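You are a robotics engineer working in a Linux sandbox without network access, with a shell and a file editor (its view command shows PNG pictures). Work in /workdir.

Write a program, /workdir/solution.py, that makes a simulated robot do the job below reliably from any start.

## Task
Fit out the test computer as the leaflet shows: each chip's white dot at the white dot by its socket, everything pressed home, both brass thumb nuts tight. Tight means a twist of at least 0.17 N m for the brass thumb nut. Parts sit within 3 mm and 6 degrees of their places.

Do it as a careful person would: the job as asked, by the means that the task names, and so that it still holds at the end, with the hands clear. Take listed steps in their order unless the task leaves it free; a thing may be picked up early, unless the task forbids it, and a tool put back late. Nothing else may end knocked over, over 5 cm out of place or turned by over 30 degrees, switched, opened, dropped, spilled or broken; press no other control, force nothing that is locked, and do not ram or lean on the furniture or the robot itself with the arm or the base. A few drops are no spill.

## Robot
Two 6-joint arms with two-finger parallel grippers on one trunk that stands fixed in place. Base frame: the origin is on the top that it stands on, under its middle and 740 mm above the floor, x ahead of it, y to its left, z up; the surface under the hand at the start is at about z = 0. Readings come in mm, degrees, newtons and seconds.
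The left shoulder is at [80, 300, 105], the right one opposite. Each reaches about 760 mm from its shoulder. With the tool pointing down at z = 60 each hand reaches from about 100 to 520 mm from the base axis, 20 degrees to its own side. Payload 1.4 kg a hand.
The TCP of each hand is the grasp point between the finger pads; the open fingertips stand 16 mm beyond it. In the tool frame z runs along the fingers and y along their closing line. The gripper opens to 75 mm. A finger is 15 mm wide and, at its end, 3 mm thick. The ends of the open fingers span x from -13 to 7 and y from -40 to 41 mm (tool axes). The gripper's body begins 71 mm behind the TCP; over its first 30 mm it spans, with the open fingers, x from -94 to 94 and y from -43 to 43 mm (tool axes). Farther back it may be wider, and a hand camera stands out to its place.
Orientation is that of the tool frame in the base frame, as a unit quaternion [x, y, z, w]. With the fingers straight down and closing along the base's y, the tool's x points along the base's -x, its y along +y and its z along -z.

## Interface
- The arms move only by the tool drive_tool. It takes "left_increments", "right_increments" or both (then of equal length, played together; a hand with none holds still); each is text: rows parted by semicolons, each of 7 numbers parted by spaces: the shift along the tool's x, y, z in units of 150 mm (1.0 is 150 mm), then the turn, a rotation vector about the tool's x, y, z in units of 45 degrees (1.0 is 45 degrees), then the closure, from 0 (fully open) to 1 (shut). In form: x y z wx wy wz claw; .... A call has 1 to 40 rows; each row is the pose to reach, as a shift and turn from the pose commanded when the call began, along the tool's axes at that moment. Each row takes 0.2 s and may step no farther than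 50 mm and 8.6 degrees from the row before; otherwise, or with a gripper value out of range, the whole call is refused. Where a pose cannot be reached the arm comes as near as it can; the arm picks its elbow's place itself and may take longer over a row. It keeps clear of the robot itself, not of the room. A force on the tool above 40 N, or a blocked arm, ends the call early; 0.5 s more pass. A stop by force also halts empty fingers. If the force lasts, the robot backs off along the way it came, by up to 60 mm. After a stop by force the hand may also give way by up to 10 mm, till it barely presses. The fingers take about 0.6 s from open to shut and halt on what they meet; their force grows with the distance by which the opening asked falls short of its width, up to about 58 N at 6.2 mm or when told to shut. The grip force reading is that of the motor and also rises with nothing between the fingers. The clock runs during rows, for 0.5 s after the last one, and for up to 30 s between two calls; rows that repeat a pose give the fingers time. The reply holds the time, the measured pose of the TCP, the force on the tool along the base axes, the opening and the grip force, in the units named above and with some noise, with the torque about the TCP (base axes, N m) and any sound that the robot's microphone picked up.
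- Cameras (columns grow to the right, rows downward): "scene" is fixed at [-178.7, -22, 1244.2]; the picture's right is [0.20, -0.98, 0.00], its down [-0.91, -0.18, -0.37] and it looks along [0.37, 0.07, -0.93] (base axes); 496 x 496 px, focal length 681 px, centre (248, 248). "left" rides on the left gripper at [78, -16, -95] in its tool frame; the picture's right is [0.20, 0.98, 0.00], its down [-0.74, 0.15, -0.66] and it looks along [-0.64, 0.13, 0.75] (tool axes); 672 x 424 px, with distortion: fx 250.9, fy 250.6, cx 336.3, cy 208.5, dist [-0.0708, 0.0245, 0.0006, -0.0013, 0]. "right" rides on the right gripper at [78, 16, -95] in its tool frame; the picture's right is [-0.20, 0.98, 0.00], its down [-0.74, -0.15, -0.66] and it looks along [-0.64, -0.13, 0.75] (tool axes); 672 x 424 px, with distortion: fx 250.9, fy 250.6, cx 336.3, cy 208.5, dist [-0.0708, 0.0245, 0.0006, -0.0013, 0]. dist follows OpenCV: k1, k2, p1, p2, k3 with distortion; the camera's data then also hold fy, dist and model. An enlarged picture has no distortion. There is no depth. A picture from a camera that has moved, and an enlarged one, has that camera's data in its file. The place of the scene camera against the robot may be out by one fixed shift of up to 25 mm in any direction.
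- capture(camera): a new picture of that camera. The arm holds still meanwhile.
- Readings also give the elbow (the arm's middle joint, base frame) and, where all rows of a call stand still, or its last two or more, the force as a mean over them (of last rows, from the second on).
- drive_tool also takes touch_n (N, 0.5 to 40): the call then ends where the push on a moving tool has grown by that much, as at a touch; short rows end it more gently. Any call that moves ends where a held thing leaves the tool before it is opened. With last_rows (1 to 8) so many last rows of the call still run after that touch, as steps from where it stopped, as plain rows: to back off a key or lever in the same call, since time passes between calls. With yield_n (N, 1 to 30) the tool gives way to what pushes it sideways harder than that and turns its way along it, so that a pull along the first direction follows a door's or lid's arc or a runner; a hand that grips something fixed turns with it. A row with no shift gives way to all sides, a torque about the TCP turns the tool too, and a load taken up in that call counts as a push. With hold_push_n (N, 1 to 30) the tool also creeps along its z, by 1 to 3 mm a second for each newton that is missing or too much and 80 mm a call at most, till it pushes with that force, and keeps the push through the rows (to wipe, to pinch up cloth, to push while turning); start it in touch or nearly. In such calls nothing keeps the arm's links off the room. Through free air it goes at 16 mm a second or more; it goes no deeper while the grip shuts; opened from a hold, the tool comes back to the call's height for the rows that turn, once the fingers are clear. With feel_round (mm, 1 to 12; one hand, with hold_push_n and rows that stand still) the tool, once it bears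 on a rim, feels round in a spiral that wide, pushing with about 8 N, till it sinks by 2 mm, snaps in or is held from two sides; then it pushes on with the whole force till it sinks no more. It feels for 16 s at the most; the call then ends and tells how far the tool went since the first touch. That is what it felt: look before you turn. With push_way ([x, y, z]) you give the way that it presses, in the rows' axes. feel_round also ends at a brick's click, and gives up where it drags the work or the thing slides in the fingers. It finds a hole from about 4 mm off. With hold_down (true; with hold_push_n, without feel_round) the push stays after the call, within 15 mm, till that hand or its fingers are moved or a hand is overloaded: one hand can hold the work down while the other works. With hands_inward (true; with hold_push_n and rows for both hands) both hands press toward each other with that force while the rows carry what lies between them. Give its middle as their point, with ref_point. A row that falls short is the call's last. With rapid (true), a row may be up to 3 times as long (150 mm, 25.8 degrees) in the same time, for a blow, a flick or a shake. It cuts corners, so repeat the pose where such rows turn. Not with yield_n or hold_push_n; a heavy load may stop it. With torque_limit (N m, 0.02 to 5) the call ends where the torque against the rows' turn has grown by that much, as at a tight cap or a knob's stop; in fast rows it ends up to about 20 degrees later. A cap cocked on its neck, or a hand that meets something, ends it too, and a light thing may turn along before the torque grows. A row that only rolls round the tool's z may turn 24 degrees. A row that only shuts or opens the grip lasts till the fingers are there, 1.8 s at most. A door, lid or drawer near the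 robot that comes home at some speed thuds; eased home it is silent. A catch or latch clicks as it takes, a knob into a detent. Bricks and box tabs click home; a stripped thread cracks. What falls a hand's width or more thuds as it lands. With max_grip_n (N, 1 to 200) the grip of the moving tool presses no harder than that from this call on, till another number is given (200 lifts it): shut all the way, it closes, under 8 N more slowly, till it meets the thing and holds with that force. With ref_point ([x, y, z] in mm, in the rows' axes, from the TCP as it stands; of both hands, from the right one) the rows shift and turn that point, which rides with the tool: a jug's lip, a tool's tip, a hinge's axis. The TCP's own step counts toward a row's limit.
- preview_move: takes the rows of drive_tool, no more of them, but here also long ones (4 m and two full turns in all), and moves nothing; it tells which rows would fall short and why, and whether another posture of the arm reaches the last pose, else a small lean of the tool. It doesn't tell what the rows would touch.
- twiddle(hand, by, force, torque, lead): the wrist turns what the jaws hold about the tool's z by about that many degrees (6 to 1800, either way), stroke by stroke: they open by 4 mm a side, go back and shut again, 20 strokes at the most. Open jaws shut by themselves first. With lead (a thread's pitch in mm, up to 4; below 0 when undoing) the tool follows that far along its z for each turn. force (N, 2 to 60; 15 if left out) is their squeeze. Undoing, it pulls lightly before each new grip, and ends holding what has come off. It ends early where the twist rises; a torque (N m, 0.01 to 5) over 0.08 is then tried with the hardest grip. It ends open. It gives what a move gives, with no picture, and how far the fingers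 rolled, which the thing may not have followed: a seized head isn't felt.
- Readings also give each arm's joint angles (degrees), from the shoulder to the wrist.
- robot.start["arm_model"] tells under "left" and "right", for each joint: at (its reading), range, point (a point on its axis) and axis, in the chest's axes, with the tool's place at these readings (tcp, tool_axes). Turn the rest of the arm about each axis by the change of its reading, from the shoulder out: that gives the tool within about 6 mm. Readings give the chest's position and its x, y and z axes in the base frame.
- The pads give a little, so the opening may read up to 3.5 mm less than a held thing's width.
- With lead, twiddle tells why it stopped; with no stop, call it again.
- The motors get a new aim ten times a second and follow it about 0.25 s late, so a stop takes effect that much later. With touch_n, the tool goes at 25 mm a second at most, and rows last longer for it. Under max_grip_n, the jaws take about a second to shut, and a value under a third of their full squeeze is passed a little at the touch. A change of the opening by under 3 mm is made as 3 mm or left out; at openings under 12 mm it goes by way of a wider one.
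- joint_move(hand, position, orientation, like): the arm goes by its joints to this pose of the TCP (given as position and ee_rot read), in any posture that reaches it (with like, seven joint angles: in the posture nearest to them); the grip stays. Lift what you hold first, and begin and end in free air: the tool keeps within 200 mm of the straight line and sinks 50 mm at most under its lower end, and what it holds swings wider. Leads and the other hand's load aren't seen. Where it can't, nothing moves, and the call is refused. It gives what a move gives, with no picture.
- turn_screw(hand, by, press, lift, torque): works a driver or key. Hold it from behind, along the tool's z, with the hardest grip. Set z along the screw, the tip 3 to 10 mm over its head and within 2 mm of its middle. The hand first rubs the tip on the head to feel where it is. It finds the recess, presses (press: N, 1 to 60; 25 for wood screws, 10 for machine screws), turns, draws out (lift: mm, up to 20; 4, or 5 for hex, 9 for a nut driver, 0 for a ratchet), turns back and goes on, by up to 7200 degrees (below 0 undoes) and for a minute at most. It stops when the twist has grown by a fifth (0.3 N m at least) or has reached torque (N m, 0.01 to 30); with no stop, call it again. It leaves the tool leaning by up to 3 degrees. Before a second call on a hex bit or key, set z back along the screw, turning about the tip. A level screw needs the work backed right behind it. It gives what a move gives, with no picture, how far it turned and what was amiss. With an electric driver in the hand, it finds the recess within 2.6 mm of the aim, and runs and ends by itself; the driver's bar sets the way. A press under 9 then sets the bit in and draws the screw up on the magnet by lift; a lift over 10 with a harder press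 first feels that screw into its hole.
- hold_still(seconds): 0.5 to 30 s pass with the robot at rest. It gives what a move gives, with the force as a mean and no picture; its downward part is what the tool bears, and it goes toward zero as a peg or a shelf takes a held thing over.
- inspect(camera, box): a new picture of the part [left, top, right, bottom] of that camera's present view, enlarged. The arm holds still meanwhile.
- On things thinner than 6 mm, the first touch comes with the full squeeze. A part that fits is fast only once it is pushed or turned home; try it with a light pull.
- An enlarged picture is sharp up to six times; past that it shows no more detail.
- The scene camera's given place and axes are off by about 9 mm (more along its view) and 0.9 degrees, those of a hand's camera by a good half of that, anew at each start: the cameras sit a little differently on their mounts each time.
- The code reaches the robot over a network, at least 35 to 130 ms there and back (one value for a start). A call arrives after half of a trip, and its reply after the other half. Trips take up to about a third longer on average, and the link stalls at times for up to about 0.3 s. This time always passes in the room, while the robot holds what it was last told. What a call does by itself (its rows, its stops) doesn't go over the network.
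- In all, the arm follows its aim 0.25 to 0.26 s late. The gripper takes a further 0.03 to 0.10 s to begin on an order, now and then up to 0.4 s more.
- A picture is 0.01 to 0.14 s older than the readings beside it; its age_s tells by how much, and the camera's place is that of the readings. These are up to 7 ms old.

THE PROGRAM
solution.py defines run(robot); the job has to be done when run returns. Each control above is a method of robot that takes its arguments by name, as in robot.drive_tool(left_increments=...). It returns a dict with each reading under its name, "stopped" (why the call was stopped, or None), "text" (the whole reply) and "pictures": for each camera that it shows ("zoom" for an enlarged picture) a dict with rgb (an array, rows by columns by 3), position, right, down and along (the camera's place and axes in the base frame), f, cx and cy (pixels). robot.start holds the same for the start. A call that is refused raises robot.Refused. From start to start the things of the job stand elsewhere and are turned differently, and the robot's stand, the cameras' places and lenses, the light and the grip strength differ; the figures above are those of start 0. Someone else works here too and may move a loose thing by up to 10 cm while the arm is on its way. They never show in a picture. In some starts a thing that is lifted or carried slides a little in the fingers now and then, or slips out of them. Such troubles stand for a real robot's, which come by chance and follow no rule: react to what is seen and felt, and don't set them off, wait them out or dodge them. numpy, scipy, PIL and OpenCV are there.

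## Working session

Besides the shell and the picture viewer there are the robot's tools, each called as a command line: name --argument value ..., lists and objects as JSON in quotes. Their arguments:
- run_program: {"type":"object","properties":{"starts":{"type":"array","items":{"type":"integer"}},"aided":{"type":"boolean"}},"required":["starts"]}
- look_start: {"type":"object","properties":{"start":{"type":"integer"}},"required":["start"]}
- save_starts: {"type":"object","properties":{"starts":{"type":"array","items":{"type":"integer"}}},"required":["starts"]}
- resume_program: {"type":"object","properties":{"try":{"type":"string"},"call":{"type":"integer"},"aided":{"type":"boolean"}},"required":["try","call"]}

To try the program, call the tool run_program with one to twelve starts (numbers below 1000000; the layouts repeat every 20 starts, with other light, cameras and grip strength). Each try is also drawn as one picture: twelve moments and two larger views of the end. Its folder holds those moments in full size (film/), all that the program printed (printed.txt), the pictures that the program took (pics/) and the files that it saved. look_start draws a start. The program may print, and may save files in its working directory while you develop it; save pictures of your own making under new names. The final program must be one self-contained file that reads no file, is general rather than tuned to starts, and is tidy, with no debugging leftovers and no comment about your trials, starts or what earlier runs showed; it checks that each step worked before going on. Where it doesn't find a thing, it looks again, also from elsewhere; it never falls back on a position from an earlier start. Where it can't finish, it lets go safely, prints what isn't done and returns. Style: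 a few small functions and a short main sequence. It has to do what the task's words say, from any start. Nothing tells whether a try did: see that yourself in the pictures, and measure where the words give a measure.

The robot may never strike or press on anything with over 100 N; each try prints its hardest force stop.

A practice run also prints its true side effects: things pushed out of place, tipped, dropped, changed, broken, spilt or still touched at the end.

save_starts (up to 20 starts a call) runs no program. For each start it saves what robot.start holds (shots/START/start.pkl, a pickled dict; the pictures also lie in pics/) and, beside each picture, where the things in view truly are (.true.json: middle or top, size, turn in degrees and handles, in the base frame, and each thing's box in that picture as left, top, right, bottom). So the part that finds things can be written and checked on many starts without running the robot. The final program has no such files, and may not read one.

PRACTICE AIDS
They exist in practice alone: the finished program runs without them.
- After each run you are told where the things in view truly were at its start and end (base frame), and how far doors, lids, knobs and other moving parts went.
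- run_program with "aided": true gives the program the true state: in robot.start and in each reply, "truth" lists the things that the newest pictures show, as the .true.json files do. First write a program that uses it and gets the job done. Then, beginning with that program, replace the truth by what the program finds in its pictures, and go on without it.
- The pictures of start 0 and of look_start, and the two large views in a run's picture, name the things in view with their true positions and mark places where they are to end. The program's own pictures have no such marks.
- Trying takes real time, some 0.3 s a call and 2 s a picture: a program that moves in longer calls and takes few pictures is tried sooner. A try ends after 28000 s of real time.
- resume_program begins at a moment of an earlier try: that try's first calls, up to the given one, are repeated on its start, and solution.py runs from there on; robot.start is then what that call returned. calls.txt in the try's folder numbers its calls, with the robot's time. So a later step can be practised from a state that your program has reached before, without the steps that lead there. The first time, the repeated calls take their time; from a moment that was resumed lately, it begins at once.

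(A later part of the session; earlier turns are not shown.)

```bash
cd /workdir && cat src/c_vision.py src/d_arm.py
```

```text
# ---------------------------------------------------------------- seeing

DARK = 20.0


class Picture:
    """A picture without distortion, with the pose of its camera (x right, y down, z along the view)."""

    def __init__(self, data, tint=1.0):
        self.rgb, self.f = data["rgb"], data["f"]
        self.centre = np.array([data["cx"], data["cy"]]) - 0.5
        self.size = np.array(self.rgb.shape[1::-1])
        self.pose = pose(data["position"])
        self.pose[:3, :3] = Rotation.from_matrix(np.array([data["right"], data["down"], data["along"]]).T).as_matrix()
        self.given = self.pose
        self.log = np.log(cv2.GaussianBlur((self.rgb / tint).astype(np.float32), (0, 0), 0.8) + DARK)

    def pixels(self, points):
        local = carry(inv(self.pose), points)
        return self.f * local[..., :2] / np.maximum(local[..., 2:], 1) + self.centre

    def rays(self, pixels):
        return np.c_[(pixels - self.centre) / self.f, np.ones(len(pixels))] @ self.pose[:3, :3].T

    def holds(self, pixels, margin=3):
        return np.all((pixels > margin) & (pixels < self.size - margin), axis=-1)

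    def sample(self, pixels):
        return cv2.remap(self.log, pixels.astype(np.float32), None, cv2.INTER_LINEAR, borderMode=cv2.BORDER_REPLICATE)

    def frame(self, points):
        """A box of the picture's own proportions round these points, which shows up to 4.5 pixels a millimetre."""
        pixels = np.clip(self.pixels(points), 0, self.size)
        least = max(self.f / norm(np.mean(points, 0) - self.pose[:3, 3]) / 4.5, 1 / 6)
        span = self.size * min(max(*(np.ptp(pixels, axis=0) + 16) / self.size, least), 1)
        corner = np.clip((pixels.min(0) + pixels.max(0) - span) / 2, 0, self.size - span)
        return [int(value) for value in (*corner, *(corner + span))]


def cast(picture, pixels, things):
    """Depth, expected colour and shine, and number of the thing that shows at each pixel (-1 for the table)."""
    rays, eye = picture.rays(pixels), picture.pose[:3, 3]
    depth, paint, seen = np.full(len(rays), 1e4), np.tile(np.array(TABLE, float), (len(rays), 1)), np.full(len(rays), -1)
    for number, thing in enumerate(things):
        shape, local, origin = thing.shape, rays @ thing.pose[:3, :3], carry(inv(thing.pose), eye)
        middles, radii = shape.bounds.mean(1) - origin, norm(np.ptp(shape.bounds, axis=1), axis=1) / 2
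        near = (middles @ local.T) ** 2 >= np.outer((middles ** 2).sum(1) - radii ** 2, (local ** 2).sum(1))
        for index in np.flatnonzero(near.any(1)):
            rows, planes = np.flatnonzero(near[index]), shape.planes[index]
            slope = local[rows] @ planes[:, :3].T + 1e-12
            reach = -(planes[:, :3] @ origin + planes[:, 3]) / slope
            enter = np.where(slope < 0, reach, -np.inf)
            first, face = enter.max(1), enter.argmax(1)
            hit = (first > 0) & (first < np.where(slope > 0, reach, np.inf).min(1)) & (first < depth[rows])
            depth[rows[hit]], seen[rows[hit]], paint[rows[hit]] = first[hit], number, shape.paints[index]
            paint[rows[hit], :3] *= 0.55 + 0.45 * np.clip(planes[face[hit], :3] @ thing.pose[2, :3], 0, 1)[:, None]
    return depth, paint, seen


@dataclass
class Edges:
    """Edge points that ought to show: place, direction, the log colours on their two sides, whether they shine,
    and their worth, which is greater where few others run the same way."""
    points: np.ndarray
    tangents: np.ndarray
    before: np.ndarray
    after: np.ndarray
    shiny: np.ndarray
    source: np.ndarray
    worth: np.ndarray


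def across(picture, points, tangents):
    pixels = picture.pixels(points)
    along = picture.pixels(points + 0.1 * tangents) - pixels
    return pixels, along[:, ::-1] * [1, -1] / (norm(along, axis=1, keepdims=True) + 1e-9)


def visible_edges(picture, things, others, most=500):
    points, tangents, source = [], [], []
    for number, thing in enumerate(things):
        shape, eye = thing.shape, carry(inv(thing.pose), picture.pose[:3, 3])
        placed = carry(thing.pose, shape.points)
        rows = np.flatnonzero(((shape.faces @ np.r_[eye, 1]).max(1) > 0) & picture.holds(picture.pixels(placed), 6))
        points.append(placed[rows])
        tangents.append(shape.tangents[rows] @ thing.pose[:3, :3].T)
        source.append(np.c_[np.full(len(rows), number), rows])
    keep = slice(None, None, sum(map(len, points)) // (3 * most) + 1)
    points, tangents, source = (np.concatenate(part)[keep] for part in (points, tangents, source))
    pixels, normals = across(picture, points, tangents)
    depth, paint, _ = cast(picture, np.concatenate([pixels + k * normals for k in (-2.5, -0.3, 0.3, 2.5)]), things + others)
    depth, colour, shiny = depth.reshape(4, -1), np.log(paint[:, :3] + DARK).reshape(4, -1, 3), paint[:, 3].reshape(4, -1).any(0)
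    own = carry(inv(picture.pose), points)[:, 2]
    clean = (norm(colour[0] - colour[1], axis=1) < 0.25) & (norm(colour[2] - colour[3], axis=1) < 0.25)
    stands_out = norm(colour[2] - colour[1], axis=1) > np.where(shiny, 0.1, 0.4)
    shown = (depth[1:3].min(0) > own * (1 - 2 / picture.f) - 0.3) & clean & stands_out
    worth = ((normals[shown] @ normals[shown].T) ** 8).sum(1) ** -0.5
    return Edges(points[shown], tangents[shown], colour[1, shown], colour[2, shown], shiny[shown], source[shown],
                 worth * len(worth) / max(worth.sum(), 1e-9))


def hue(log_colour):
    return log_colour - log_colour.mean(-1, keepdims=True)


def edge_evidence(picture, edges, points, tangents, reach):
    """For each edge point: how well each step across it, out to reach pixels, looks like that edge."""
    pixels, normals = across(picture, points, tangents)
    strip = picture.sample(pixels[:, None] + normals[:, None] * np.arange(-reach - 3, reach + 4)[:, None])
    step = (edges.after - edges.before).astype(np.float32)
    step = hue(step) + (step - hue(step)) / (1 + (norm(hue(step), axis=1, keepdims=True) / 0.6) ** 4)
    size, plain, hues = norm(step, axis=1, keepdims=True), np.exp(strip), hue(strip)
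    slope, jump = (np.where(edges.shiny[:, None], norm(change, axis=2), np.einsum("nsc,nc->ns", change, step / size))
                   for change in (plain[:, 3:-1] - plain[:, 1:-3], strip[:, 5:-1] - strip[:, 1:-5]))
    wrong = (((hues[:, :-6] - hue(edges.before)[:, None]) ** 2).sum(2) + ((hues[:, 6:] - hue(edges.after)[:, None]) ** 2).sum(2))
    left, middle, right = slope[:, :-2], slope[:, 1:-1], slope[:, 2:]
    peak = (middle > left) & (middle >= right) & (middle > 0)
    offset = np.arange(-reach, reach + 1) + (left - right) / np.minimum(2 * (left - 2 * middle + right), -1e-6)
    strength = np.clip(jump / np.clip(0.5 * size, 0.25, 0.5), 0, 1) ** 2 * np.exp(-wrong / 0.3) * peak
    return pixels, normals, np.where(peak, offset, 0), strength


def best_shift(picture, edges, reach):
    """The shift in the picture, within reach pixels, at which the most edges are met."""
    _, normals, _, strength = edge_evidence(picture, edges, edges.points, edges.tangents, int(1.5 * reach) + 2)
    strength = cv2.dilate(strength.astype(np.float32), np.ones((1, 3 + 2 * (reach // 12)), np.uint8))
    steps = np.linspace(-reach, reach, min(2 * reach + 1, 25))
    shifts = np.array(list(itertools.product(steps, steps)))
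    columns = np.rint(normals @ shifts.T).astype(int) + strength.shape[1] // 2
    votes = edges.worth @ np.take_along_axis(strength, columns, 1) * (1 - 0.1 * norm(shifts, axis=1) / reach)
    return shifts[votes.argmax()]


@dataclass
class Fit:
    """A motion, the share of the edges that are then met, their number, and the motion's inverse covariance."""
    motion: np.ndarray
    score: float = 0.0
    count: int = 0
    weight: np.ndarray = None


def refine(picture, things, others, doubt, frame, step):
    """One descent of fit, from this step on."""
    prior, reach = np.diag(1 / doubt ** 2), 40
    for stage, span in enumerate((40, 12, 16, 10, 7, 5, 4, 3, 3, 2, 2)):
        if stage and span > reach:
            continue
        motion = frame @ pose(step[:3], step[3:]) @ inv(frame)
        if stage in (0, 1, 7):
            edges, base = visible_edges(picture, [Thing(t.shape, motion @ t.pose) for t in things], others), inv(motion)
            if len(edges.points) < 12:
                return Fit(np.eye(4))
        points, tangents = carry(motion @ base, edges.points), edges.tangents @ (motion @ base)[:3, :3].T
        normals, local = across(picture, points, tangents)[1], carry(inv(picture.pose), points)
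        pull = np.c_[normals, -(normals * local[:, :2]).sum(1) / local[:, 2]] * picture.f / local[:, 2:]
        pull = pull @ picture.pose[:3, :3].T @ frame[:3, :3]
        slopes = np.c_[pull, np.radians(np.cross(carry(inv(frame), points) - step[:3], pull))]
        if stage == 0:
            reach = int(np.clip(2.5 * np.percentile(norm(slopes * doubt, axis=1), 80), 4, 40))
        if stage < 2:
            span = min(span, reach)
            offset, strength = normals @ best_shift(picture, edges, span), np.ones(len(points))
        else:
            _, _, offset, strength = edge_evidence(picture, edges, points, tangents, span)
            choice = (strength * np.exp(-0.5 * (offset / (0.7 * span)) ** 2)).argmax(1)[:, None]
            offset, strength = (np.take_along_axis(a, choice, 1)[:, 0] for a in (offset, strength))
        change = np.zeros(6)
        for _ in range(4):
            miss = offset - slopes @ change
            trust = edges.worth * strength / (1 + (miss / (0.3 * span)) ** 2) ** (1 if span > 3 else 2) * min(1, 60 / len(miss)) / (0.25 * span) ** 2
            weight = slopes.T @ (slopes * trust[:, None])
            change = np.linalg.solve(weight + prior, slopes.T @ (offset * trust) - prior @ step)
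        step = step + change
    score = np.mean(edges.worth * (strength > 0.2) * (abs(miss) < 1.4)) - 0.002 * step @ prior @ step
    return Fit(frame @ pose(step[:3], step[3:]) @ inv(frame), score, len(miss), weight)


def fit(picture, things, others, doubt, frame=None, tries=1, enough=0.75):
    """The motion that lays things, as one body, over the picture; others may hide them or show behind them.

    doubt holds how far they may be off, in mm and degrees along the axes of frame (the first one's pose).
    """
    frame, doubt, best = things[0].pose if frame is None else frame, np.array(doubt, float), Fit(np.eye(4))
    for kick in np.random.default_rng(0).normal(size=(tries, 6)) * (np.arange(tries) > 0)[:, None]:
        best = max(best, refine(picture, things, others, doubt, frame, kick * doubt), key=lambda found: found.score)
        if best.score > enough:
            break
    return best


def likeness(log_colours, paint, spread=0.25):
    """From 0 to 1: how well these colours can be that paint, in light or shade."""
    difference = log_colours - np.log(np.array(paint[:3], np.float32) + DARK)
    return np.exp(-0.5 * ((hue(difference) ** 2).sum(-1) / spread ** 2 + (difference.mean(-1) / (0.7 + paint[3])) ** 2))


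def right_colour(picture, part, others):
    """Whether the top of a part's body shows, and looks more like its own paint than like that of a similar part."""
    low, high = part.shape.bounds[0]
    spots = low + (high - low) * np.random.default_rng(0).uniform((0.1, 0.1, 0.7), (0.9, 0.9, 1), (150, 3))
    pixels = picture.pixels(carry(part.pose, spots))
    shown = (cast(picture, pixels, [part] + others)[2] == 0) & picture.holds(pixels)
    if shown.mean() < 0.6:
        return False
    similar = [part.kind] + [kind for family in (CHIPS, CARDS) if part.kind in family for kind in family]
    paints = np.log(np.array([kind.shape.paints[0, :3] for kind in similar]) + DARK)
    misses = norm(hue(np.median(picture.sample(pixels[None, shown])[0], axis=0) - paints), axis=1)
    return misses[0] < misses.min() + 0.04


def spot(picture, shape, around, span, step, turn=90):
    """Likely places of a shape, best first, within span and turn of a pose: where a patch of the size
    and colour of its first solid stands out from what lies on its four sides."""
    (low, high), grid = shape.bounds[0], np.arange(-span, span, step)
    size = np.rint((high - low)[:2] / step / 2).astype(int) * 2 + 1
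    rim = max(size.min() // 8 * 2 + 1, 3)
    lattice = np.stack([*np.meshgrid(grid, grid), np.full((len(grid),) * 2, min(high[2] + 5, shape.bounds[..., 2].max()))], -1)
    pixels = picture.pixels(carry(around, lattice))
    colours = picture.sample(pixels)
    like = likeness(colours, shape.paints[0])
    like = np.where(picture.holds(pixels, 1), like / (like + 3 * likeness(colours, TABLE, 0.07) + 0.3), 0.3).astype(np.float32)
    yaws, scores = np.arange(-turn, turn, np.clip(240 / size.max(), 4, 20)), []
    for yaw in yaws:
        swivel = cv2.getRotationMatrix2D((span / step,) * 2, yaw, 1)
        turned, sides = cv2.warpAffine(like, swivel, like.shape), []
        for axis, patch in ((1, (rim, size[1])), (0, (size[0], rim))):
            beside, reach = cv2.blur(turned, patch), (size[1 - axis] + rim) // 2 + 1
            sides += [np.roll(beside, k, axis) for k in (-reach, reach)]
        score = cv2.blur(turned, size) - 0.3 * np.max(sides, 0) - 0.7 * np.mean(sides, 0)
        scores.append(cv2.warpAffine(score, swivel, like.shape, flags=cv2.WARP_INVERSE_MAP | cv2.INTER_LINEAR))
    best = np.max(scores, 0)
    while best.max() > 0:
        peak = np.unravel_index(best.argmax(), best.shape)
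        yaw = yaws[np.argmax([score[peak] for score in scores])]
        yield best[peak], around @ flat(*lattice[peak][:2], 0, yaw) @ flat(*-(low + high)[:2] / 2)
        best[norm(lattice - lattice[peak], axis=2) < 0.7 * step * np.sqrt(size.prod())] = 0


# ---------------------------------------------------------------- the arms

class Trouble(Exception):
    """A step did not work."""


class Lost(Trouble):
    """A thing is not where it was thought to be."""

    def __init__(self, thing):
        super().__init__(f"the {thing.kind.name if isinstance(thing, Part) else 'board, tray or rack'} is not where it was")
        self.thing = thing


SHOULDER, UPPER_ARM, FOREARM, ELBOW_BEND, WRIST_DROP, HAND = (20, 105), 264.0, 252.3, 13.72, 73.9, (44.05, 0, 166.1)
JOINTS = [0, 1, 3, 4, 5, 6]
OPENING = 75.0
FRICTION = np.array([0.17, 0.33, 0.25, 0.25, 0.3, 0.2])
STIFFNESS = np.array([85, 85, 85, 10, 10, 10]) * 1e3


def reachable(joints):
    if np.isnan(joints).any():
        raise Trouble("a place is out of reach")
    return joints


class Arm:
    """An arm with its hand camera. Poses that go in and out are true ones, as far as it is calibrated."""

    def __init__(self, robot, side):
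        self.robot, self.side = robot, side
        model = robot.start["arm_model"][side]
        self.foot = complex(*model["point"][0][:2])
        self.limits = np.array(model["range"])[JOINTS]
        self.offsets, self.camera_error, self.calibrated = np.zeros(6), np.eye(4), False
        self.opening, self.held, self.lag, self.tint, self.drift = OPENING, None, np.zeros(6), 1.0, np.eye(4)
        self.read(robot.start)
        self.told = self.forward(self.joints)
        self.lens = Picture(robot.start["pictures"][side])
        self.nominal_mount = inv(self.told) @ self.lens.pose

    def links(self, joints):
        """Elbow, wrist, centre of the hand's joints and the motor beside it, for each set of joint angles."""
        swing, upper, fore, pitch = np.radians(np.moveaxis(joints, -1, 0)[:4])
        spans = [UPPER_ARM * np.exp(1j * upper), FOREARM * np.exp(1j * (upper + fore - np.radians(ELBOW_BEND))),
                 WRIST_DROP * np.exp(1j * (upper + fore + pitch)), -65j * np.exp(1j * (upper + fore + pitch))]
        plane = SHOULDER[1] + 1j * SHOULDER[0] + np.cumsum(spans, 0)
        ground = self.foot + plane.imag * np.exp(-1j * swing)
        return np.stack([ground.real, ground.imag, plane.real], -1)

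    def forward(self, joints):
        q = np.reshape(joints, (-1, 6))
        turn = (Rotation.from_euler("ZY", np.c_[-q[:, 0], q[:, 1:4].sum(1)], degrees=True)
                * Rotation.from_euler("XZ", np.c_[90 - q[:, 4], -q[:, 5]], degrees=True))
        tools = np.tile(np.eye(4), (len(q), 1, 1))
        tools[:, :3, :3], tools[:, :3, 3] = turn.as_matrix(), self.links(q)[2] + turn.apply(HAND)
        return tools.reshape(np.shape(joints)[:-1] + (4, 4))

    def inverse(self, tools):
        """Joint angles for each tool pose; NaN where it is too far away."""
        t = np.reshape(tools, (-1, 4, 4))
        centre = t[:, :3, 3] - t[:, :3, :3] @ HAND
        ground = centre[:, 0] + 1j * centre[:, 1] - self.foot
        turn = Rotation.from_rotvec(np.outer(-np.angle(ground), (0, 0, 1))) * Rotation.from_matrix(t[:, :3, :3])
        pitch, yaw, roll = turn.as_euler("YXZ").T
        pitch %= 2 * np.pi
        span = centre[:, 2] - SHOULDER[1] + 1j * (abs(ground) - SHOULDER[0]) - WRIST_DROP * np.exp(1j * pitch)
        with np.errstate(invalid="ignore"):
            bend = np.arccos((abs(span) ** 2 - UPPER_ARM ** 2 - FOREARM ** 2) / (2 * UPPER_ARM * FOREARM))
            upper = np.angle(span / (UPPER_ARM + FOREARM * np.exp(1j * bend)))
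        q = np.degrees([-np.angle(ground), upper, bend, pitch - upper - bend, -yaw, -roll]).T
        return (q + (0, 0, ELBOW_BEND, -ELBOW_BEND, 90, 0)).reshape(np.shape(tools)[:-2] + (6,))

    def slack(self, joints):
        """Degrees left to the nearest limit, for true joint angles."""
        read = joints - self.offsets
        left = np.minimum(read - self.limits[:, 0], self.limits[:, 1] - read).min(-1)
        return np.nan_to_num(np.minimum(left, joints[..., 2] - 2 * ELBOW_BEND), nan=-90)

    @property
    def tool(self):
        return self.drift @ self.forward(self.joints + self.offsets)

    def aim(self, tool):
        """What the motors read when the tool truly has this pose, near the present one."""
        return reachable(self.inverse(inv(self.drift) @ tool)) - self.offsets

    @property
    def mount(self):
        return self.nominal_mount @ self.camera_error

    def read(self, reply):
        tool = pose(reply[f"{self.side}_position"], Rotation.from_quat(reply[f"{self.side}_ee_rot"]).as_rotvec(degrees=True))
        self.joints, self.width = self.inverse(tool), reply[f"{self.side}_grip_width"]
        self.force, self.reply = np.array(reply[f"{self.side}_force"]), reply
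        self.twist = reply[f"{self.side}_wrist_torque"][2]

    def drive(self, path, **options):
        """Plays a path of joint angles, as the motors read them. Tells whether it ran to its end."""
        tools = self.forward(np.array(path))
        for first in range(0, len(tools), 40):
            steps = inv(self.told) @ tools[first:first + 40]
            rows = [np.r_[step[:3, 3] / 150, turn_of(step) / 45, 1 - self.opening / OPENING] for step in steps]
            text = ";".join(" ".join(f"{value:.5f}" for value in row) for row in rows)
            self.read(self.robot.drive_tool(**{f"{self.side}_increments": text}, **options))
            self.told = self.told @ steps[-1]
            if self.reply["stopped"] or "out of reach" in self.reply["text"]:
                self.told = self.forward(self.joints)
                return False
        return True

    def sweep(self, stops, stride=35.0):
        """Rows that go by the joints from the present command through these stops, with a pause at each."""
        path = [self.inverse(self.told)]
        for stop in stops:
            for count in itertools.count(1):
                rows = np.linspace(path[-1], stop, count + 1)
                tools = self.forward(rows)
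                turns = Rotation.from_matrix((inv(tools[:-1]) @ tools[1:])[:, :3, :3]).magnitude()
                if norm(np.diff(tools[:, :3, 3], axis=0), axis=1).max() < stride and np.degrees(turns.max()) < 7.5:
                    break
            path += [*rows[1:], stop]
        return path[1:]

    def slide(self, shift, stride=4.0):
        """Moves the command in a straight line by this shift."""
        count = int(norm(shift) / stride) + 1
        line = [pose(np.multiply(shift, k / count)) @ self.told for k in [*range(1, count + 1), count]]
        return self.drive(reachable(self.inverse(line)))

    def strain(self, joints, force, point):
        """By how much each joint has to be told beyond its place to push down with this force at this point of the tool."""
        heights = (self.forward(joints + self.offsets + np.r_[np.zeros((1, 6)), 1e-3 * np.eye(6)]) @ np.r_[point, 1])[:, 2]
        return np.degrees(np.degrees((heights[0] - heights[1:]) / 1e-3) * force / STIFFNESS)

    def follow(self, tools, force=0):
        """Goes through these poses, which lie near the present one and near each other, bearing down with this force."""
        stops = [stop + self.lag + self.strain(stop, force, (0, 0, 10)) for stop in self.aim(np.array(tools))]
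        return self.drive(self.sweep(stops[:1], 4) + [*stops[1:], stops[-1]])

    def press(self, force, point):
        """Pushes straight down at this point of the tool, and eases off again."""
        rest = self.inverse(self.told)
        self.drive(self.sweep([rest + self.strain(self.joints, force, point)], 4))
        self.drive(self.sweep([rest], 10))

    def grip(self, opening, force=200):
        self.opening = float(np.clip(opening, 0, OPENING))
        self.drive([self.inverse(self.told)] * 6, max_grip_n=force)

    def settle(self, tool, points=((0, 0, 16),), within=0.6, tries=5, rise=5):
        """Comes down onto a pose, again and again till these points of the tool are within so much of their places.

        Each joint always arrives from the same side, so that its friction can be made up for."""
        goal = self.aim(tool)
        lifted = self.aim(raised(tool, rise)) - goal
        side = np.where(lifted > (0.05, 0.2, 0.05, 0.05, 0.05, 0.05), 1, -1)
        run_up = side * np.maximum(abs(lifted), 2 * FRICTION + (0.2, 0.6, 0.4, 0.3, 0.2, 0.2))
        for attempt in range(tries):
            aim = goal + self.lag - side * FRICTION
            if not self.drive(self.sweep([aim + run_up]) + [aim + run_up * share for share in (0.6, 0.3, 0.1, 0, 0)]):
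                raise Trouble("the hand met something")
            self.lag = np.clip(self.lag + 0.6 * (goal - self.joints), -1.5, 1.5)
            miss = carry(self.tool, points) - carry(tool, points)
            if norm(miss * (1, 1, 0.4), axis=1).max() < within * (1 + 0.1 * attempt):
                return

    def look(self, points):
        """An enlarged picture of these points."""
        self.lens.pose = self.tool @ self.mount
        return self.true_view(self.robot.inspect(camera=self.side, box=self.lens.frame(points))["pictures"]["zoom"])

    def true_view(self, data):
        picture = Picture(data, self.tint)
        picture.pose = self.tool @ inv(self.forward(self.joints)) @ picture.given @ self.camera_error
        return picture

    def fingers(self, tool):
        return [Thing(FINGERS[side], tool @ flat(0, side * max(0.495 * self.width - 0.08, 0))) for side in (-1, 1)]

    def hand(self, picture):
        tool = picture.pose @ inv(self.mount)
        return self.fingers(tool) + [Thing(PALM_SHAPE, tool)]
```

```bash
cd /workdir && cat src/e_plan.py src/f_cell.py
```

```text
# ---------------------------------------------------------------- keeping clear

MARGINS = np.array([1, 4, 12, 42])
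MAP_CORNER, MAP_SIZE = np.array([-300, -700]), (1100, 1700)
TUCKED = (-20, 85, 70)
PARKED = np.array([0, *TUCKED, 90, 0.0])
TIP_SKIN = {side: skin(finger(side)[:1], 2) for side in (-1, 1)}
FINGER_SKIN = {side: skin([(np.concatenate([corners for corners, _ in finger(side)[1:]]), BLACK)], 7) for side in (-1, 1)}
BODY_SKIN = skin(PALM + WRIST, 8)
# The left hand's core and one of its fingers, as the robot itself keeps them off its bases and arms.
CORE_SKIN = skin([box(71, -19, -117, -84, 27, 8, BLACK), box(-46, 0, -90, -74, 82, 63, BLACK)], 20)
JAW_SKIN = skin([box(-42, 8, -67, -51, 83, 15, BLACK), box(-18, 1.5, -27, -8, 32, 3, BLACK)], 20)


class Relief:
    """The height of whatever stands on the table, widened by each of the margins."""

    def __init__(self, things):
        solids = [carry(thing.pose, corners) for thing in things for corners in thing.shape.corners]
        heights = np.zeros(MAP_SIZE, np.float32)
        for corners in sorted(solids, key=lambda corners: corners[:, 2].max()):
            outline = cv2.convexHull(np.rint(16 * (corners[:, :2] - MAP_CORNER)[:, ::-1]).astype(np.int32))
            cv2.fillConvexPoly(heights, outline, corners[:, 2].max(), shift=4)
        self.maps = np.array([cv2.dilate(heights, np.ones((2 * m - 1,) * 2, np.uint8)) + m - 1 for m in MARGINS])

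    def intrusion(self, points, level):
        """How deep the deepest of each set of points lies within the margin of that level."""
        x, y = np.moveaxis(np.clip(np.rint(points[..., :2] - MAP_CORNER).astype(int), 0, np.subtract(MAP_SIZE, 1)), -1, 0)
        return np.maximum(self.maps[level, x, y] - points[..., 2], 0).max(-1)


def distance(points, a, b):
    """From the nearest of each set of points to the line from a to b."""
    share = np.clip(((points - a) * (b - a)).sum(-1) / ((b - a) ** 2).sum(-1), 0, 1)
    return norm(points - a - share[..., None] * (b - a), axis=-1).min(-1)


def placed(tools, points):
    return points @ tools[:, :3, :3].transpose(0, 2, 1) + tools[:, None, :3, 3]


def elbow_room(arm, joints, opening):
    """For each set of true joint angles: by how much the hand stays off the bases and its own upper arm, truly and as read."""
    jaw, both = JAW_SKIN + (0, opening / 2, 0), np.r_[joints, joints - arm.offsets]
    hand = placed(arm.forward(both), np.r_[CORE_SKIN, jaw, jaw * (1, -1, 1)] * (1, np.sign(arm.foot.imag), 1))
    ground = arm.foot + 22 * np.exp(-1j * np.radians(both[:, :1]))
    shoulder = np.stack([ground.real, ground.imag, np.full(ground.shape, SHOULDER[1])], -1)
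    room = [norm(np.maximum(abs(abs(hand) - (58, 300, 0)) - (39, 102, 61), 0), axis=2).min(1) - 7,
            norm(hand - shoulder, axis=2).min(1) - 54, distance(hand, shoulder, arm.links(both)[0][:, None]) - 38]
    return np.reshape(room, (6, -1)).min(0)


def intrusion(arm, joints, relief, opening, load=None, wide=False):
    """For each set of true joint angles: how deep hand, load or arm reach into the relief, or into the room
    that is kept round this arm and round the other one, which is parked. Fingertips and load count five times."""
    tools, (elbow, wrist, centre, motor) = arm.forward(joints), arm.links(joints)
    tips, rest = (np.concatenate([part[side] + (0, side * opening / 2, 0) for side in (-1, 1)]) for part in (TIP_SKIN, FINGER_SKIN))
    fine, hand = placed(tools, tips if load is None else np.r_[tips, load]), placed(tools, np.r_[rest, BODY_SKIN])
    bones = np.stack([*np.linspace(elbow, wrist, 5), centre, motor], 1)
    depths = [5 * relief.intrusion(fine, np.where(wide, 2, 0)[..., None]), relief.intrusion(hand, np.where(wide, 2, 1)[..., None]),
              relief.intrusion(bones, 3), np.where(wide, 12, 1) - elbow_room(arm, joints, opening)]
    other = np.array([*[(arm.foot.real, arm.foot.imag, z) for z in (0, SHOULDER[1])], *arm.links(PARKED)[:3],
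                      *carry(arm.forward(PARKED), [(40, 0, -100), (0, 0, 0)])]) * (1, -1, 1)
    for a, b in zip(other, other[1:]):
        depths += [78 - distance(hand[:, ::12], a, b), 120 - distance(bones, a, b)]
    return np.max(depths, 0)


def lifted(arm, tools, height):
    """Tool poses raised by this height; close to the arm's base they also draw away from it, between the fingers."""
    out, along = (tools[..., :3, 3] - (arm.foot.real, arm.foot.imag, 0)) * (1, 1, 0), np.cross(tools[..., :3, 1], (0, 0, 1))
    radius, moved = norm(out, axis=-1), np.array(tools)
    moved[..., :3, 3] += height * (along * ((along * out).sum(-1) / radius * np.clip((150 - radius) / 40, 0, 1))[..., None] + (0, 0, 1))
    return moved


def above(arm, joints, height):
    """The posture that lifts the tool by this height, as nearly as the joints allow."""
    higher = arm.inverse(lifted(arm, arm.forward(joints), height))
    higher = np.where(np.isnan(higher).any(-1, keepdims=True), joints - (0, height / 8, 0, 0, 0, 0), higher)
    return np.clip(higher, arm.limits[:, 0] + arm.offsets + 2, arm.limits[:, 1] + arm.offsets - 2)


def detours(arm, joints):
    """Ways out from a posture, each a list of stops: straight up, then folded back, swung aside or tucked in high."""
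    ways = []
    for higher in [joints] + [above(arm, joints, height) for height in (25, 60, 110)]:
        ways += [[higher], [higher, higher - (0, 12, 0, 0, 0, 0)], [higher, np.r_[joints[0], TUCKED, joints[4:]]]]
    aside = [[higher, higher + (swing, 0, 0, 0, 0, 0), np.r_[joints[0] + swing, TUCKED, joints[4:]]] for swing in (-25, 25)]
    return ways + aside + [[higher, np.r_[joints[0], TUCKED, 90, 0]]]


def route(arm, goal, relief, load=None):
    """Stops, as true joint angles, on a clear way to the goal."""
    start = arm.joints + arm.offsets
    ends = arm.forward(np.array([start, goal]))[:, :3, 3]

    @functools.cache
    def fault(a, b):
        joints = np.linspace(a, b, int(abs(np.subtract(b, a) * (1, 1, 1, 0.6, 0.5, 0.4)).max() / 1.5) + 2)
        away = norm(arm.forward(joints)[:, None, :3, 3] - ends, axis=2).min(1)
        return np.minimum(intrusion(arm, joints, relief, max(arm.width, arm.opening), load, away > 45), 4)[away > 6].sum()

    ways = [[start, *out, *back[::-1], goal] for out in detours(arm, start) for back in detours(arm, goal)]
    least, best = 8 + 8 * min(intrusion(arm, start[None], relief, arm.width, load, True)[0], 4), None
    for way in sorted(ways, key=lambda way: abs(np.diff(way, axis=0))[:, :4].max(1).sum()):
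        legs = [(tuple(a), tuple(b)) for a, b in zip(way, way[1:]) if abs(b - a).max() > 1e-6]
        if all(total < least for total in itertools.accumulate(fault(*leg) for leg in legs)):
            least, best = sum(fault(*leg) for leg in legs), [np.array(b) for _, b in legs]
            if least == 0:
                break
    if best is None:
        raise Trouble("there is no clear way")
    return best or [goal]


def viewpoints(arm, target, distances, relief):
    """True joint angles from which the camera sees the target above the fingers, and how steeply it then looks."""
    sight = arm.mount[:3, :3] @ (0, -0.25, 1)
    sight /= norm(sight)
    tools, steepness = [], []
    for bearing, dip, bank, distance in itertools.product(range(0, 360, 20), (40, 55, 70, 85), (-20, 0, 20), distances):
        tool = flat(0, 0, 0, bearing) @ pose(turn=(bank, 0, 0)) @ pose(turn=(0, 180 + dip - 63, 0))
        tool[:3, 3] = target - tool[:3, :3] @ (arm.mount[:3, 3] + distance * sight)
        tools.append(tool)
        steepness.append(-tool[2, :3] @ sight)
    joints = arm.inverse(np.array(tools))
    rows = np.flatnonzero(arm.slack(joints) > 4)
    rows = rows[intrusion(arm, joints[rows], relief, OPENING, wide=True) == 0] if len(rows) else rows
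    return joints[rows], np.array(steepness)[rows]


# ---------------------------------------------------------------- the cell

def corners_of(thing, margin=0.0):
    low, high = thing.shape.bounds[:, 0].min(0) - margin, thing.shape.bounds[:, 1].max(0) + margin
    return carry(thing.pose, list(itertools.product(*zip(low, high))))


def within(part, thing, margin):
    """Which points of the part lie in the box round the thing, widened by this margin."""
    points, bounds = carry(inv(thing.pose) @ part.pose, part.kind.skin), thing.shape.bounds
    return np.all((points > bounds[:, 0].min(0) - margin) & (points < bounds[:, 1].max(0) + margin), axis=1)


def table_tint(picture, board):
    """The colour cast of a picture, from the table round the board."""
    around = [(u, v, 0) for u in range(-380, 381, 20) for v in range(-300, 191, 20) if abs(u) > 135 or abs(v) > 115]
    pixels = picture.pixels(carry(board, around))
    colours = picture.sample(pixels[None])[0][picture.holds(pixels)]
    like = likeness(colours, TABLE)
    tint = np.median(np.exp(colours[like >= np.median(like)]) - DARK, axis=0) / TABLE[:3]
    return tint / tint.mean()


def find_board(picture, others, middle, span, doubt):
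    """The board's pose as this picture has it, and the score of that."""
    best = 0.0, None
    for _, place in itertools.islice(spot(picture, BOARD, flat(*middle, 0, -90), span, 4, 30), 3):
        found = fit(picture, [Thing(BOARD, place)], others, doubt, tries=10, enough=0.65)
        best = max(best, (found.score, found.motion @ place), key=lambda pair: pair[0])
        if best[0] > 0.6:
            break
    return best


class Cell:
    """The two arms and all that is known of the things on the table."""

    def __init__(self, robot):
        self.robot, self.arms = robot, [Arm(robot, side) for side in ("left", "right")]
        self.board, self.holders, self.parts, self.sightings = Thing(BOARD, None), [], [], []
        self.searched, self.active, self.setbacks, self.chance = set(), self.arms[0], 0, np.random.default_rng(0)
        self.scene, self.bound_for, self.misses = Picture(robot.start["pictures"]["scene"]), None, []

    def things(self, *without):
        return [thing for thing in [self.board, *self.holders, *self.parts] if thing.pose is not None and thing not in without]

    def relief(self, *without):
        """What the arms have to keep clear of, with room for tray and rack as long as they have not been found."""
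        fixed = [Thing(ROOM, self.board.pose), Thing(STANDS, np.eye(4))] + [Thing(CLUTTER, self.board.pose)] * (len(self.holders) < 2)
        return Relief(self.things(self.active.held, *without) + fixed)

    def shift(self, thing, motion):
        """Moves a thing on the table, with the parts that are in it, by the level share of this motion."""
        moved = motion @ thing.pose
        motion = flat(*moved[:2, 3], thing.pose[2, 3], heading(motion[:, 0])) @ pose(-thing.pose[:3, 3])
        for part in self.contents(thing):
            part.pose, part.seen_from = motion @ part.pose, None if part.seen_from is None else carry(motion, part.seen_from)
        thing.pose = motion @ thing.pose
        return motion

    def contents(self, thing):
        """The parts that stand in a thing, or lie on or against it."""
        return [part for part in self.parts if part.holder is thing or (
            part.holder is None and part is not thing and part.in_hand is None and within(part, thing, 4).any())]

    def travel(self, arm, joints):
        load = None if arm.held is None else carry(arm.held.in_hand, arm.held.kind.skin)
        stops = route(arm, reachable(joints), self.relief(), load)
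        arm.drift = np.eye(4)
        if not arm.drive(arm.sweep([stop - arm.offsets for stop in stops])):
            raise Trouble("the arm was stopped on its way")

    def try_travel(self, arm, joints):
        with contextlib.suppress(Trouble):
            self.travel(arm, joints)
            return True
        return False

    def look_elsewhere(self, arm, point, distances=(200, 260)):
        """Takes the camera to some other place nearby from which it sees this point."""
        joints, steepness = viewpoints(arm, point, distances, self.relief())
        order = np.argsort(norm(joints - arm.joints, axis=1) / 100 - steepness + self.chance.random(len(joints)))
        any(self.try_travel(arm, joints[k]) for k in order[:3])

    def take_up(self, arm):
        """Gets the other arm out of this one's way."""
        self.park(self.arms[arm is self.arms[0]])
        self.active = arm

    def park(self, arm):
        if abs(arm.joints + arm.offsets - PARKED).max() > 6:
            self.travel(arm, PARKED)

    def calibrate(self, arm):
        """Looks at the board and the fingers in many postures, and solves for joint offsets and camera mount."""
        self.take_up(arm)
        targets = carry(self.board.pose, [(u, v, PCB) for u, v in ((0, 0), (-60, -30), (60, -30), (40, 40))])
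        relief = self.relief()
        views = [viewpoints(arm, target, (190, 250, 330), relief)[0] for target in targets]
        choices, taken, seen = np.concatenate(views), [], 0
        cameras = arm.forward(choices) @ arm.mount
        merit = cameras[:, 2, 3] - 2 * norm(np.cross(cameras[:, :3, 3] - targets[0], cameras[:, :3, :3] @ (0, -0.3, 0.95)), axis=1)
        for _ in range(20):
            taken.append(choices[merit.argmax()])
            merit = norm((choices[:, None] - taken) * (1.5, 1, 1, 1, 1.5, 0.5), axis=2).min(1)
            if not self.try_travel(arm, taken[-1]):
                continue
            if seen < 4:
                arm.grip((OPENING, 45, 20, 60)[seen])
            if self.sight_board(arm, seen):
                seen += 1
                if seen <= 4:
                    self.sight_fingers(arm)
            if seen >= 9:
                arm.calibrated = True
                return
        raise Trouble(f"the {arm.side} camera does not find the board")

    def sight_board(self, arm, seen):
        picture = arm.look(corners_of(self.board, 10 if seen else 150))
        others = arm.hand(picture) + self.things(self.board)
        if seen:
            doubt = (8, 8, 8, 2, 2, 2) if seen < 4 else (3, 3, 3, 0.8, 0.8, 0.8)
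            place = self.board.pose
        else:
            doubt, (_, place) = (3, 3, 3, 1, 1, 1), find_board(picture, others, self.board.pose[:2, 3], 220, (8, 8, 8, 2.5, 2.5, 4))
            if place is None:
                return False
        found = fit(picture, [Thing(BOARD, place)], others, doubt, picture.pose, tries=12, enough=0.65)
        if found.score < 0.5 or found.count < 80:
            return False
        if not seen:
            arm.tint = table_tint(picture, found.motion @ place)
        self.add_sighting(arm, picture, found, place, (0.7, 0.7, 0.7, 0.2, 0.2, 0.2))
        return True

    def sight_fingers(self, arm):
        picture = arm.look(carry(arm.tool, list(itertools.product((7,), (-50, 50), (20, -35)))))
        *fingers, palm = arm.hand(picture)
        found = fit(picture, fingers, [palm] + self.things(), (4, 4, 4, 0.4, 0.4, 0.4), picture.pose, tries=10)
        if found.score > 0.55:
            self.add_sighting(arm, picture, found, palm.pose, (0.1, 0.1, 0.3, 0.02, 0.02, 0.1), False)

    def add_sighting(self, arm, picture, found, place, noise, of_board=True):
        spread = inv(found.weight + 1e-3 * np.eye(6)) + np.diag(np.square(noise))
        seen = inv(picture.pose) @ found.motion @ place
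        self.sightings.append((arm, arm.joints, picture.given, inv(seen), np.linalg.cholesky(inv(spread)).T, of_board))
        self.solve()

    def solve(self):
        """The joint offsets, camera mounts and board pose that suit all sightings best."""
        def misses(values):
            rows = [values[:24] / np.tile([2] * 6 + [4] * 3 + [0.5] * 3, 2)]
            for arm, own in zip(self.arms, values[:24].reshape(2, 12)):
                arm.offsets, arm.camera_error = own[:6], pose(own[6:9], own[9:])
            self.board.pose = flat(*values[24:26], 0, values[26])
            for arm, joints, given, seen, weight, of_board in self.sightings:
                read, true = arm.forward(np.array([joints, joints + arm.offsets]))
                expected = inv(true @ inv(read) @ given @ arm.camera_error) @ self.board.pose if of_board else inv(arm.mount)
                rows.append(weight @ gap(np.eye(4), expected @ seen))
            return np.concatenate(rows)

        now = [np.r_[arm.offsets, gap(np.eye(4), arm.camera_error)] for arm in self.arms]
        start = np.r_[now[0], now[1], self.board.pose[:2, 3], heading(self.board.pose[:, 0])]
        misses(least_squares(misses, start, loss="soft_l1", f_scale=2, ftol=1e-4, max_nfev=12).x)
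```

```bash
cd /workdir && cat src/g_survey.py
```

```text
# ---------------------------------------------------------------- finding things

AREA = np.array([(u, v, 0) for u in range(-385, 386, 35) for v in range(-370, 191, 35)])
LOOKOUTS = np.array([(swing, *bend, pitch, yaw, roll) for swing, bend, pitch, yaw, roll in itertools.product(
    range(-140, 141, 20), ((-20, 85), (-15, 120), (0, 90), (15, 90), (25, 60), (35, 60)), (35, 60, 83), (70, 90, 110), (-100, -50, 0, 50, 100))])


def fitted_as(part):
    return FUSE if part.kind is LYING_FUSE else part.kind


def missing(cell):
    """The holders and kinds of parts that are yet to be found."""
    wanted = Counter(kind for kind, _ in SEATS) - Counter(map(fitted_as, cell.parts))
    return [shape for shape in (TRAY, RACK) if all(holder.shape is not shape for holder in cell.holders)] + list(wanted.elements())


def in_view(arm, cameras, points):
    """For each camera pose and point, from 0 to 1: how well the point shows past the fingers."""
    offsets = points - cameras[:, None, :3, 3]
    x, y, z = np.moveaxis(offsets @ cameras[:, :3, :3], -1, 0)
    distance, (wide, high) = norm(offsets, axis=2), arm.lens.centre / arm.lens.f * 0.9
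    shown = (abs(x) < wide * z) & (abs(y) < high * z) & ((y < -0.15 * z) | (abs(x) > 0.8 * z))
    return shown * np.clip((520 - distance) / 120, 0, 1) * np.clip(-offsets[..., 2] / distance / 0.2 - 2.8, 0, 1)


def resting(relief, part, eye):
    """The poses along the line of sight in which a part would rest on what is there, the nearest to this one first."""
    ray = part.pose[:3, 3] - eye
    shifts = np.outer(np.arange(-25, 25, 0.25), ray / -ray[2])
    sunk = np.r_[False, relief.intrusion(carry(part.pose, part.kind.skin) + shifts[1:, None], 0) > 0.3, True]
    return [pose(shift) @ part.pose for shift in sorted(shifts[np.diff(sunk.astype(int)) > 0], key=norm)]


def alone(relief, part):
    """Whether a part lies on the table, with nothing beside it that it could lean on."""
    return part.pose[2, 3] < 1 and relief.intrusion(carry(raised(part.pose, -part.pose[2, 3]), part.kind.skin), 1) <= MARGINS[1] + 2


def admit(cell, part):
    """Adds a part to the known ones, if such a one is missing and there is room for it."""
    if fitted_as(part) in missing(cell) and all(within(part, other, (0.5, 0.5, -1)).mean() < 0.1 for other in cell.parts):
        log("FOUND", part.kind.name, "stock" if part.holder else "loose", gap(np.eye(4), inv(part.holder.pose) @ part.pose if part.holder else part.pose))
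        cell.parts.append(part)


def middle_of(kind):
    return pose(kind.shape.bounds[0].mean(0))


def fit_holder(cell, arm, holder, doubt):
    picture = arm.look(corners_of(holder, 3 * doubt))
    found = fit(picture, [holder, Thing(COVER[holder.shape], holder.pose)], arm.hand(picture) + cell.things(holder),
                (doubt, doubt, 0.5, 0.3, 0.3, doubt * 0.6), tries=10, enough=0.8)
    return picture, found


def find_holder(cell, arm, holder, least):
    _, found = fit_holder(cell, arm, holder, 7)
    if found.score > least and found.count > 150:
        cell.shift(holder, found.motion)
        cell.holders.append(holder)


def find_stock(cell, arm, holder, least):
    """Looks for the missing parts in the places that this holder has for them."""
    picture, found = fit_holder(cell, arm, holder, 3)
    if found.score < 0.65 or found.count < 100:
        return
    picture.pose = cell.shift(holder, found.motion) @ inv(found.motion) @ picture.pose
    others, wanted = arm.hand(picture) + cell.things(), missing(cell)
    guesses = [Part(kind, holder.pose @ place, holder) for kind, place in STOCK[holder.shape] if kind in wanted]
    fits = [(fit(picture, [part], others, PLAY[holder.shape]), part) for part in guesses]
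    for found, part in sorted(fits, key=lambda pair: -pair[0].score):
        part.pose = found.motion @ part.pose
        if found.score > least and found.count > 40 and right_colour(picture, part, arm.hand(picture) + cell.things()):
            log("score", part.kind.name, found.score, found.count)
            admit(cell, part)


def fit_loose(cell, arm, picture, part, guesses):
    """Gives the part the pose that fits best, from guesses with their doubt and its frame, either way round.

    Tells the score, and by how much the other way round falls short of it."""
    others, middle, ways = arm.hand(picture) + cell.things(part), middle_of(part.kind), []
    for turn in (0, 180) if part.kind in (LYING_FUSE, *CHIPS) else (0,):
        fits = []
        for guess, doubt, frame in guesses:
            guess = guess @ middle @ flat(0, 0, 0, turn) @ inv(middle)
            found = fit(picture, [Thing(part.shape, guess)], others, doubt, frame, 8, 0.85)
            fits.append((found.score * (found.count > 25), found.motion @ guess))
        ways.append(max(fits, key=lambda pair: pair[0]))
    score, part.pose = max(ways, key=lambda pair: pair[0])
    log("score", part.kind.name, [round(way[0], 2) for way in ways], gap(np.eye(4), part.pose))
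    return score * right_colour(picture, part, others), abs(score - (min(way[0] for way in ways) if ways[1:] else 0))


def in_full_view(arm, picture, part):
    pixels = picture.pixels(carry(part.pose, part.kind.skin))
    return np.mean(picture.holds(pixels) & (cast(picture, pixels, arm.hand(picture))[2] < 0)) > 0.85


def find_loose(cell, arm, part, least):
    """Looks closely at a place where a part may lie: flat on the table, else on or against another thing."""
    picture, relief, middle = arm.look(corners_of(part, 15)), Relief(cell.things()), middle_of(part.kind)
    span, part.seen_from = 0.6 * np.ptp(part.kind.skin, axis=0).max() + 15, picture.pose[:3, 3]
    _, part.pose = next(spot(picture, part.shape, part.pose @ flat(*middle[:2, 3]), span, 0.7), (0, part.pose))
    if in_full_view(arm, picture, part):
        guesses = [(guess, (3, 3, 3, *[0.5 if alone(relief, Part(part.kind, guess)) else 12] * 2, 6), guess @ middle)
                   for guess in resting(relief, part, part.seen_from)[:3]]
        if fit_loose(cell, arm, picture, part, guesses)[0] > least - 0.2:
            part.pose = resting(relief, part, part.seen_from)[0]
            admit(cell, part)


def parallax(part, eyes):
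    """The sine of the angle between the first line of sight to a part and those from these places."""
    first, rays = part.seen_from - part.pose[:3, 3], eyes - part.pose[:3, 3]
    return norm(np.cross(first, rays), axis=-1) / norm(first) / norm(rays, axis=-1)


def confirm(cell, arm, part, least):
    """A second look at a loose part, from elsewhere, tells how far off along the first line of sight it lies."""
    picture, middle = arm.look(corners_of(part, 15)), part.pose @ middle_of(part.kind)
    if not in_full_view(arm, picture, part):
        return
    frame = pose(middle[:3, 3], Rotation.align_vectors([part.seen_from - middle[:3, 3]], [(0, 0, 1)])[0].as_rotvec(degrees=True))
    relief = Relief(cell.things(part))
    level = alone(relief, part)
    guess = (part.pose, (4, 4, 2, 0.5, 0.5, 4), middle) if level else (part.pose, (1.5, 1.5, 7, 8, 8, 8), frame)
    score, lead = fit_loose(cell, arm, picture, part, [guess])
    if score < least - 0.25:
        log("DROPPED", part.kind.name)
        cell.parts.remove(part)
        return
    rest = resting(relief, part, picture.pose[:3, 3])[0]
    part.pose = rest if level or part.pose[2, 3] - rest[2, 3] < 2.5 else part.pose
    part.seen_from = None if lead > 0.1 else picture.pose[:3, 3]
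    log("CONFIRMED", part.kind.name, level, gap(np.eye(4), part.pose))


def candidates(cell, arm, picture, shape, turn):
    """Likely places on the table that no known thing accounts for."""
    screens = arm.hand(picture) + [Thing(ROOM, cell.board.pose), Thing(STANDS, np.eye(4))]
    for score, place in itertools.islice(spot(picture, shape, cell.board.pose @ flat(0, -90), 480, 2, turn), 30):
        middle = carry(place, shape.bounds[0].mean(0))
        near = norm(carry(cell.board.pose, AREA) - middle, axis=1).min() < 35 and norm(middle - picture.pose[:3, 3]) < 520
        _, paint, (seen,) = cast(picture, picture.pixels(middle[None]), screens + cell.things())
        on_top = seen >= len(screens) and score > 0.3 and likeness(np.log(paint[0, :3] + DARK), shape.paints[0]) < 0.3
        if score > 0.15 and near and (seen < 0 or on_top):
            log("candidate", score, middle, seen)
            yield place


def unsure(cell):
    return [part for part in cell.parts if part.seen_from is not None]


def lacking(cell):
    """The known holders that may hold a missing part."""
    return [holder for holder in cell.holders if any(kind in missing(cell) for kind, _ in STOCK[holder.shape])]


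def search(cell, arm, least):
    """Looks for all that is missing in the present view; a fit has to have about the least score."""
    picture = arm.true_view(arm.robot.inspect(camera=arm.side, box=[0, 0, *map(int, arm.lens.size)])["pictures"]["zoom"])
    found = fit(picture, [cell.board], arm.hand(picture) + cell.things(cell.board), (2, 2, 2, 0.7, 0.7, 0.7), picture.pose, 4)
    if found.score > 0.5 and found.count > 60:
        arm.drift, picture.pose = inv(found.motion) @ arm.drift, inv(found.motion) @ picture.pose
    for shape in (RACK, TRAY):
        for place in itertools.islice(candidates(cell, arm, picture, shape, 45), 3 * (shape in missing(cell))):
            if shape in missing(cell):
                find_holder(cell, arm, Thing(shape, place), least)
    for holder in cell.holders:
        shown = in_view(arm, picture.pose[None], carry(holder.pose, holder.shape.points[::20])).mean()
        if shown > 0.3:
            find_stock(cell, arm, holder, least)
        if shown > 0.7:
            cell.searched.add(holder.shape)
    for part in unsure(cell):
        if in_view(arm, picture.pose[None], part.pose[None, :3, 3]) > 0.7 and parallax(part, picture.pose[:3, 3]) > 0.3:
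            confirm(cell, arm, part, least)
    for kind in (BAR, SINK, NUT, FUSE, *CHIPS * (TRAY in cell.searched)):
        loose = LYING_FUSE if kind is FUSE else kind
        for place in itertools.islice(candidates(cell, arm, picture, loose.shape, 90), 3 * (kind in missing(cell))):
            if kind in missing(cell):
                find_loose(cell, arm, Part(loose, place), least)


def survey(cell, enough, around):
    """Looks over the table from one place after another, first around this point, till enough() holds."""
    points = carry(cell.board.pose, AREA)
    need = 0.1 + np.exp(-(norm(points - around, axis=1) / 250) ** 2)
    lookouts = list(itertools.product(cell.arms, LOOKOUTS))
    cameras = np.concatenate([arm.forward(LOOKOUTS) @ arm.mount for arm in cell.arms])
    views, eyes, fresh = in_view(cell.arms[0], cameras, points), cameras[:, :3, 3], np.ones(len(cameras))
    for count in range(20):
        if enough() and not unsure(cell):
            return
        focus = sum(0.8 ** count * (norm(points - holder.pose[:3, 3], axis=1) < 100) for holder in lacking(cell))
        merit = views @ (need + focus) * (not enough())
        for part in unsure(cell):
            shown = in_view(cell.arms[0], cameras, corners_of(part, 15)).min(1) * np.clip(parallax(part, eyes) / 0.15 - 2, 0, 1)
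            merit += shown * 2000 / norm(eyes - part.pose[:3, 3], axis=1)
        merit *= fresh * np.repeat((1, 0.7) if cell.active.side == "right" else (1, 0.4), len(LOOKOUTS))
        relief = cell.relief()
        best = next(k for k in np.argsort(-merit) if intrusion(lookouts[k][0], lookouts[k][1][None], relief, OPENING, wide=True)[0] == 0)
        arm, joints = lookouts[best]
        fresh *= 1 - np.exp(-(norm(eyes - eyes[best], axis=1) / 30) ** 2)
        cell.take_up(arm)
        if cell.try_travel(arm, joints):
            log("LOOKOUT", arm.side, joints)
            search(cell, arm, max(0.8 - 0.02 * count, 0.6))
            need *= 1 - 0.75 * views[best]


def look_for(cell, gone, around):
    """Forgets where a thing was, with all that was in it, and finds whatever is missing."""
    cell.parts = [part for part in cell.parts if gone is None or gone not in (part, part.holder)]
    cell.holders = [holder for holder in cell.holders if holder is not gone]
    survey(cell, lambda: not missing(cell), around)
```

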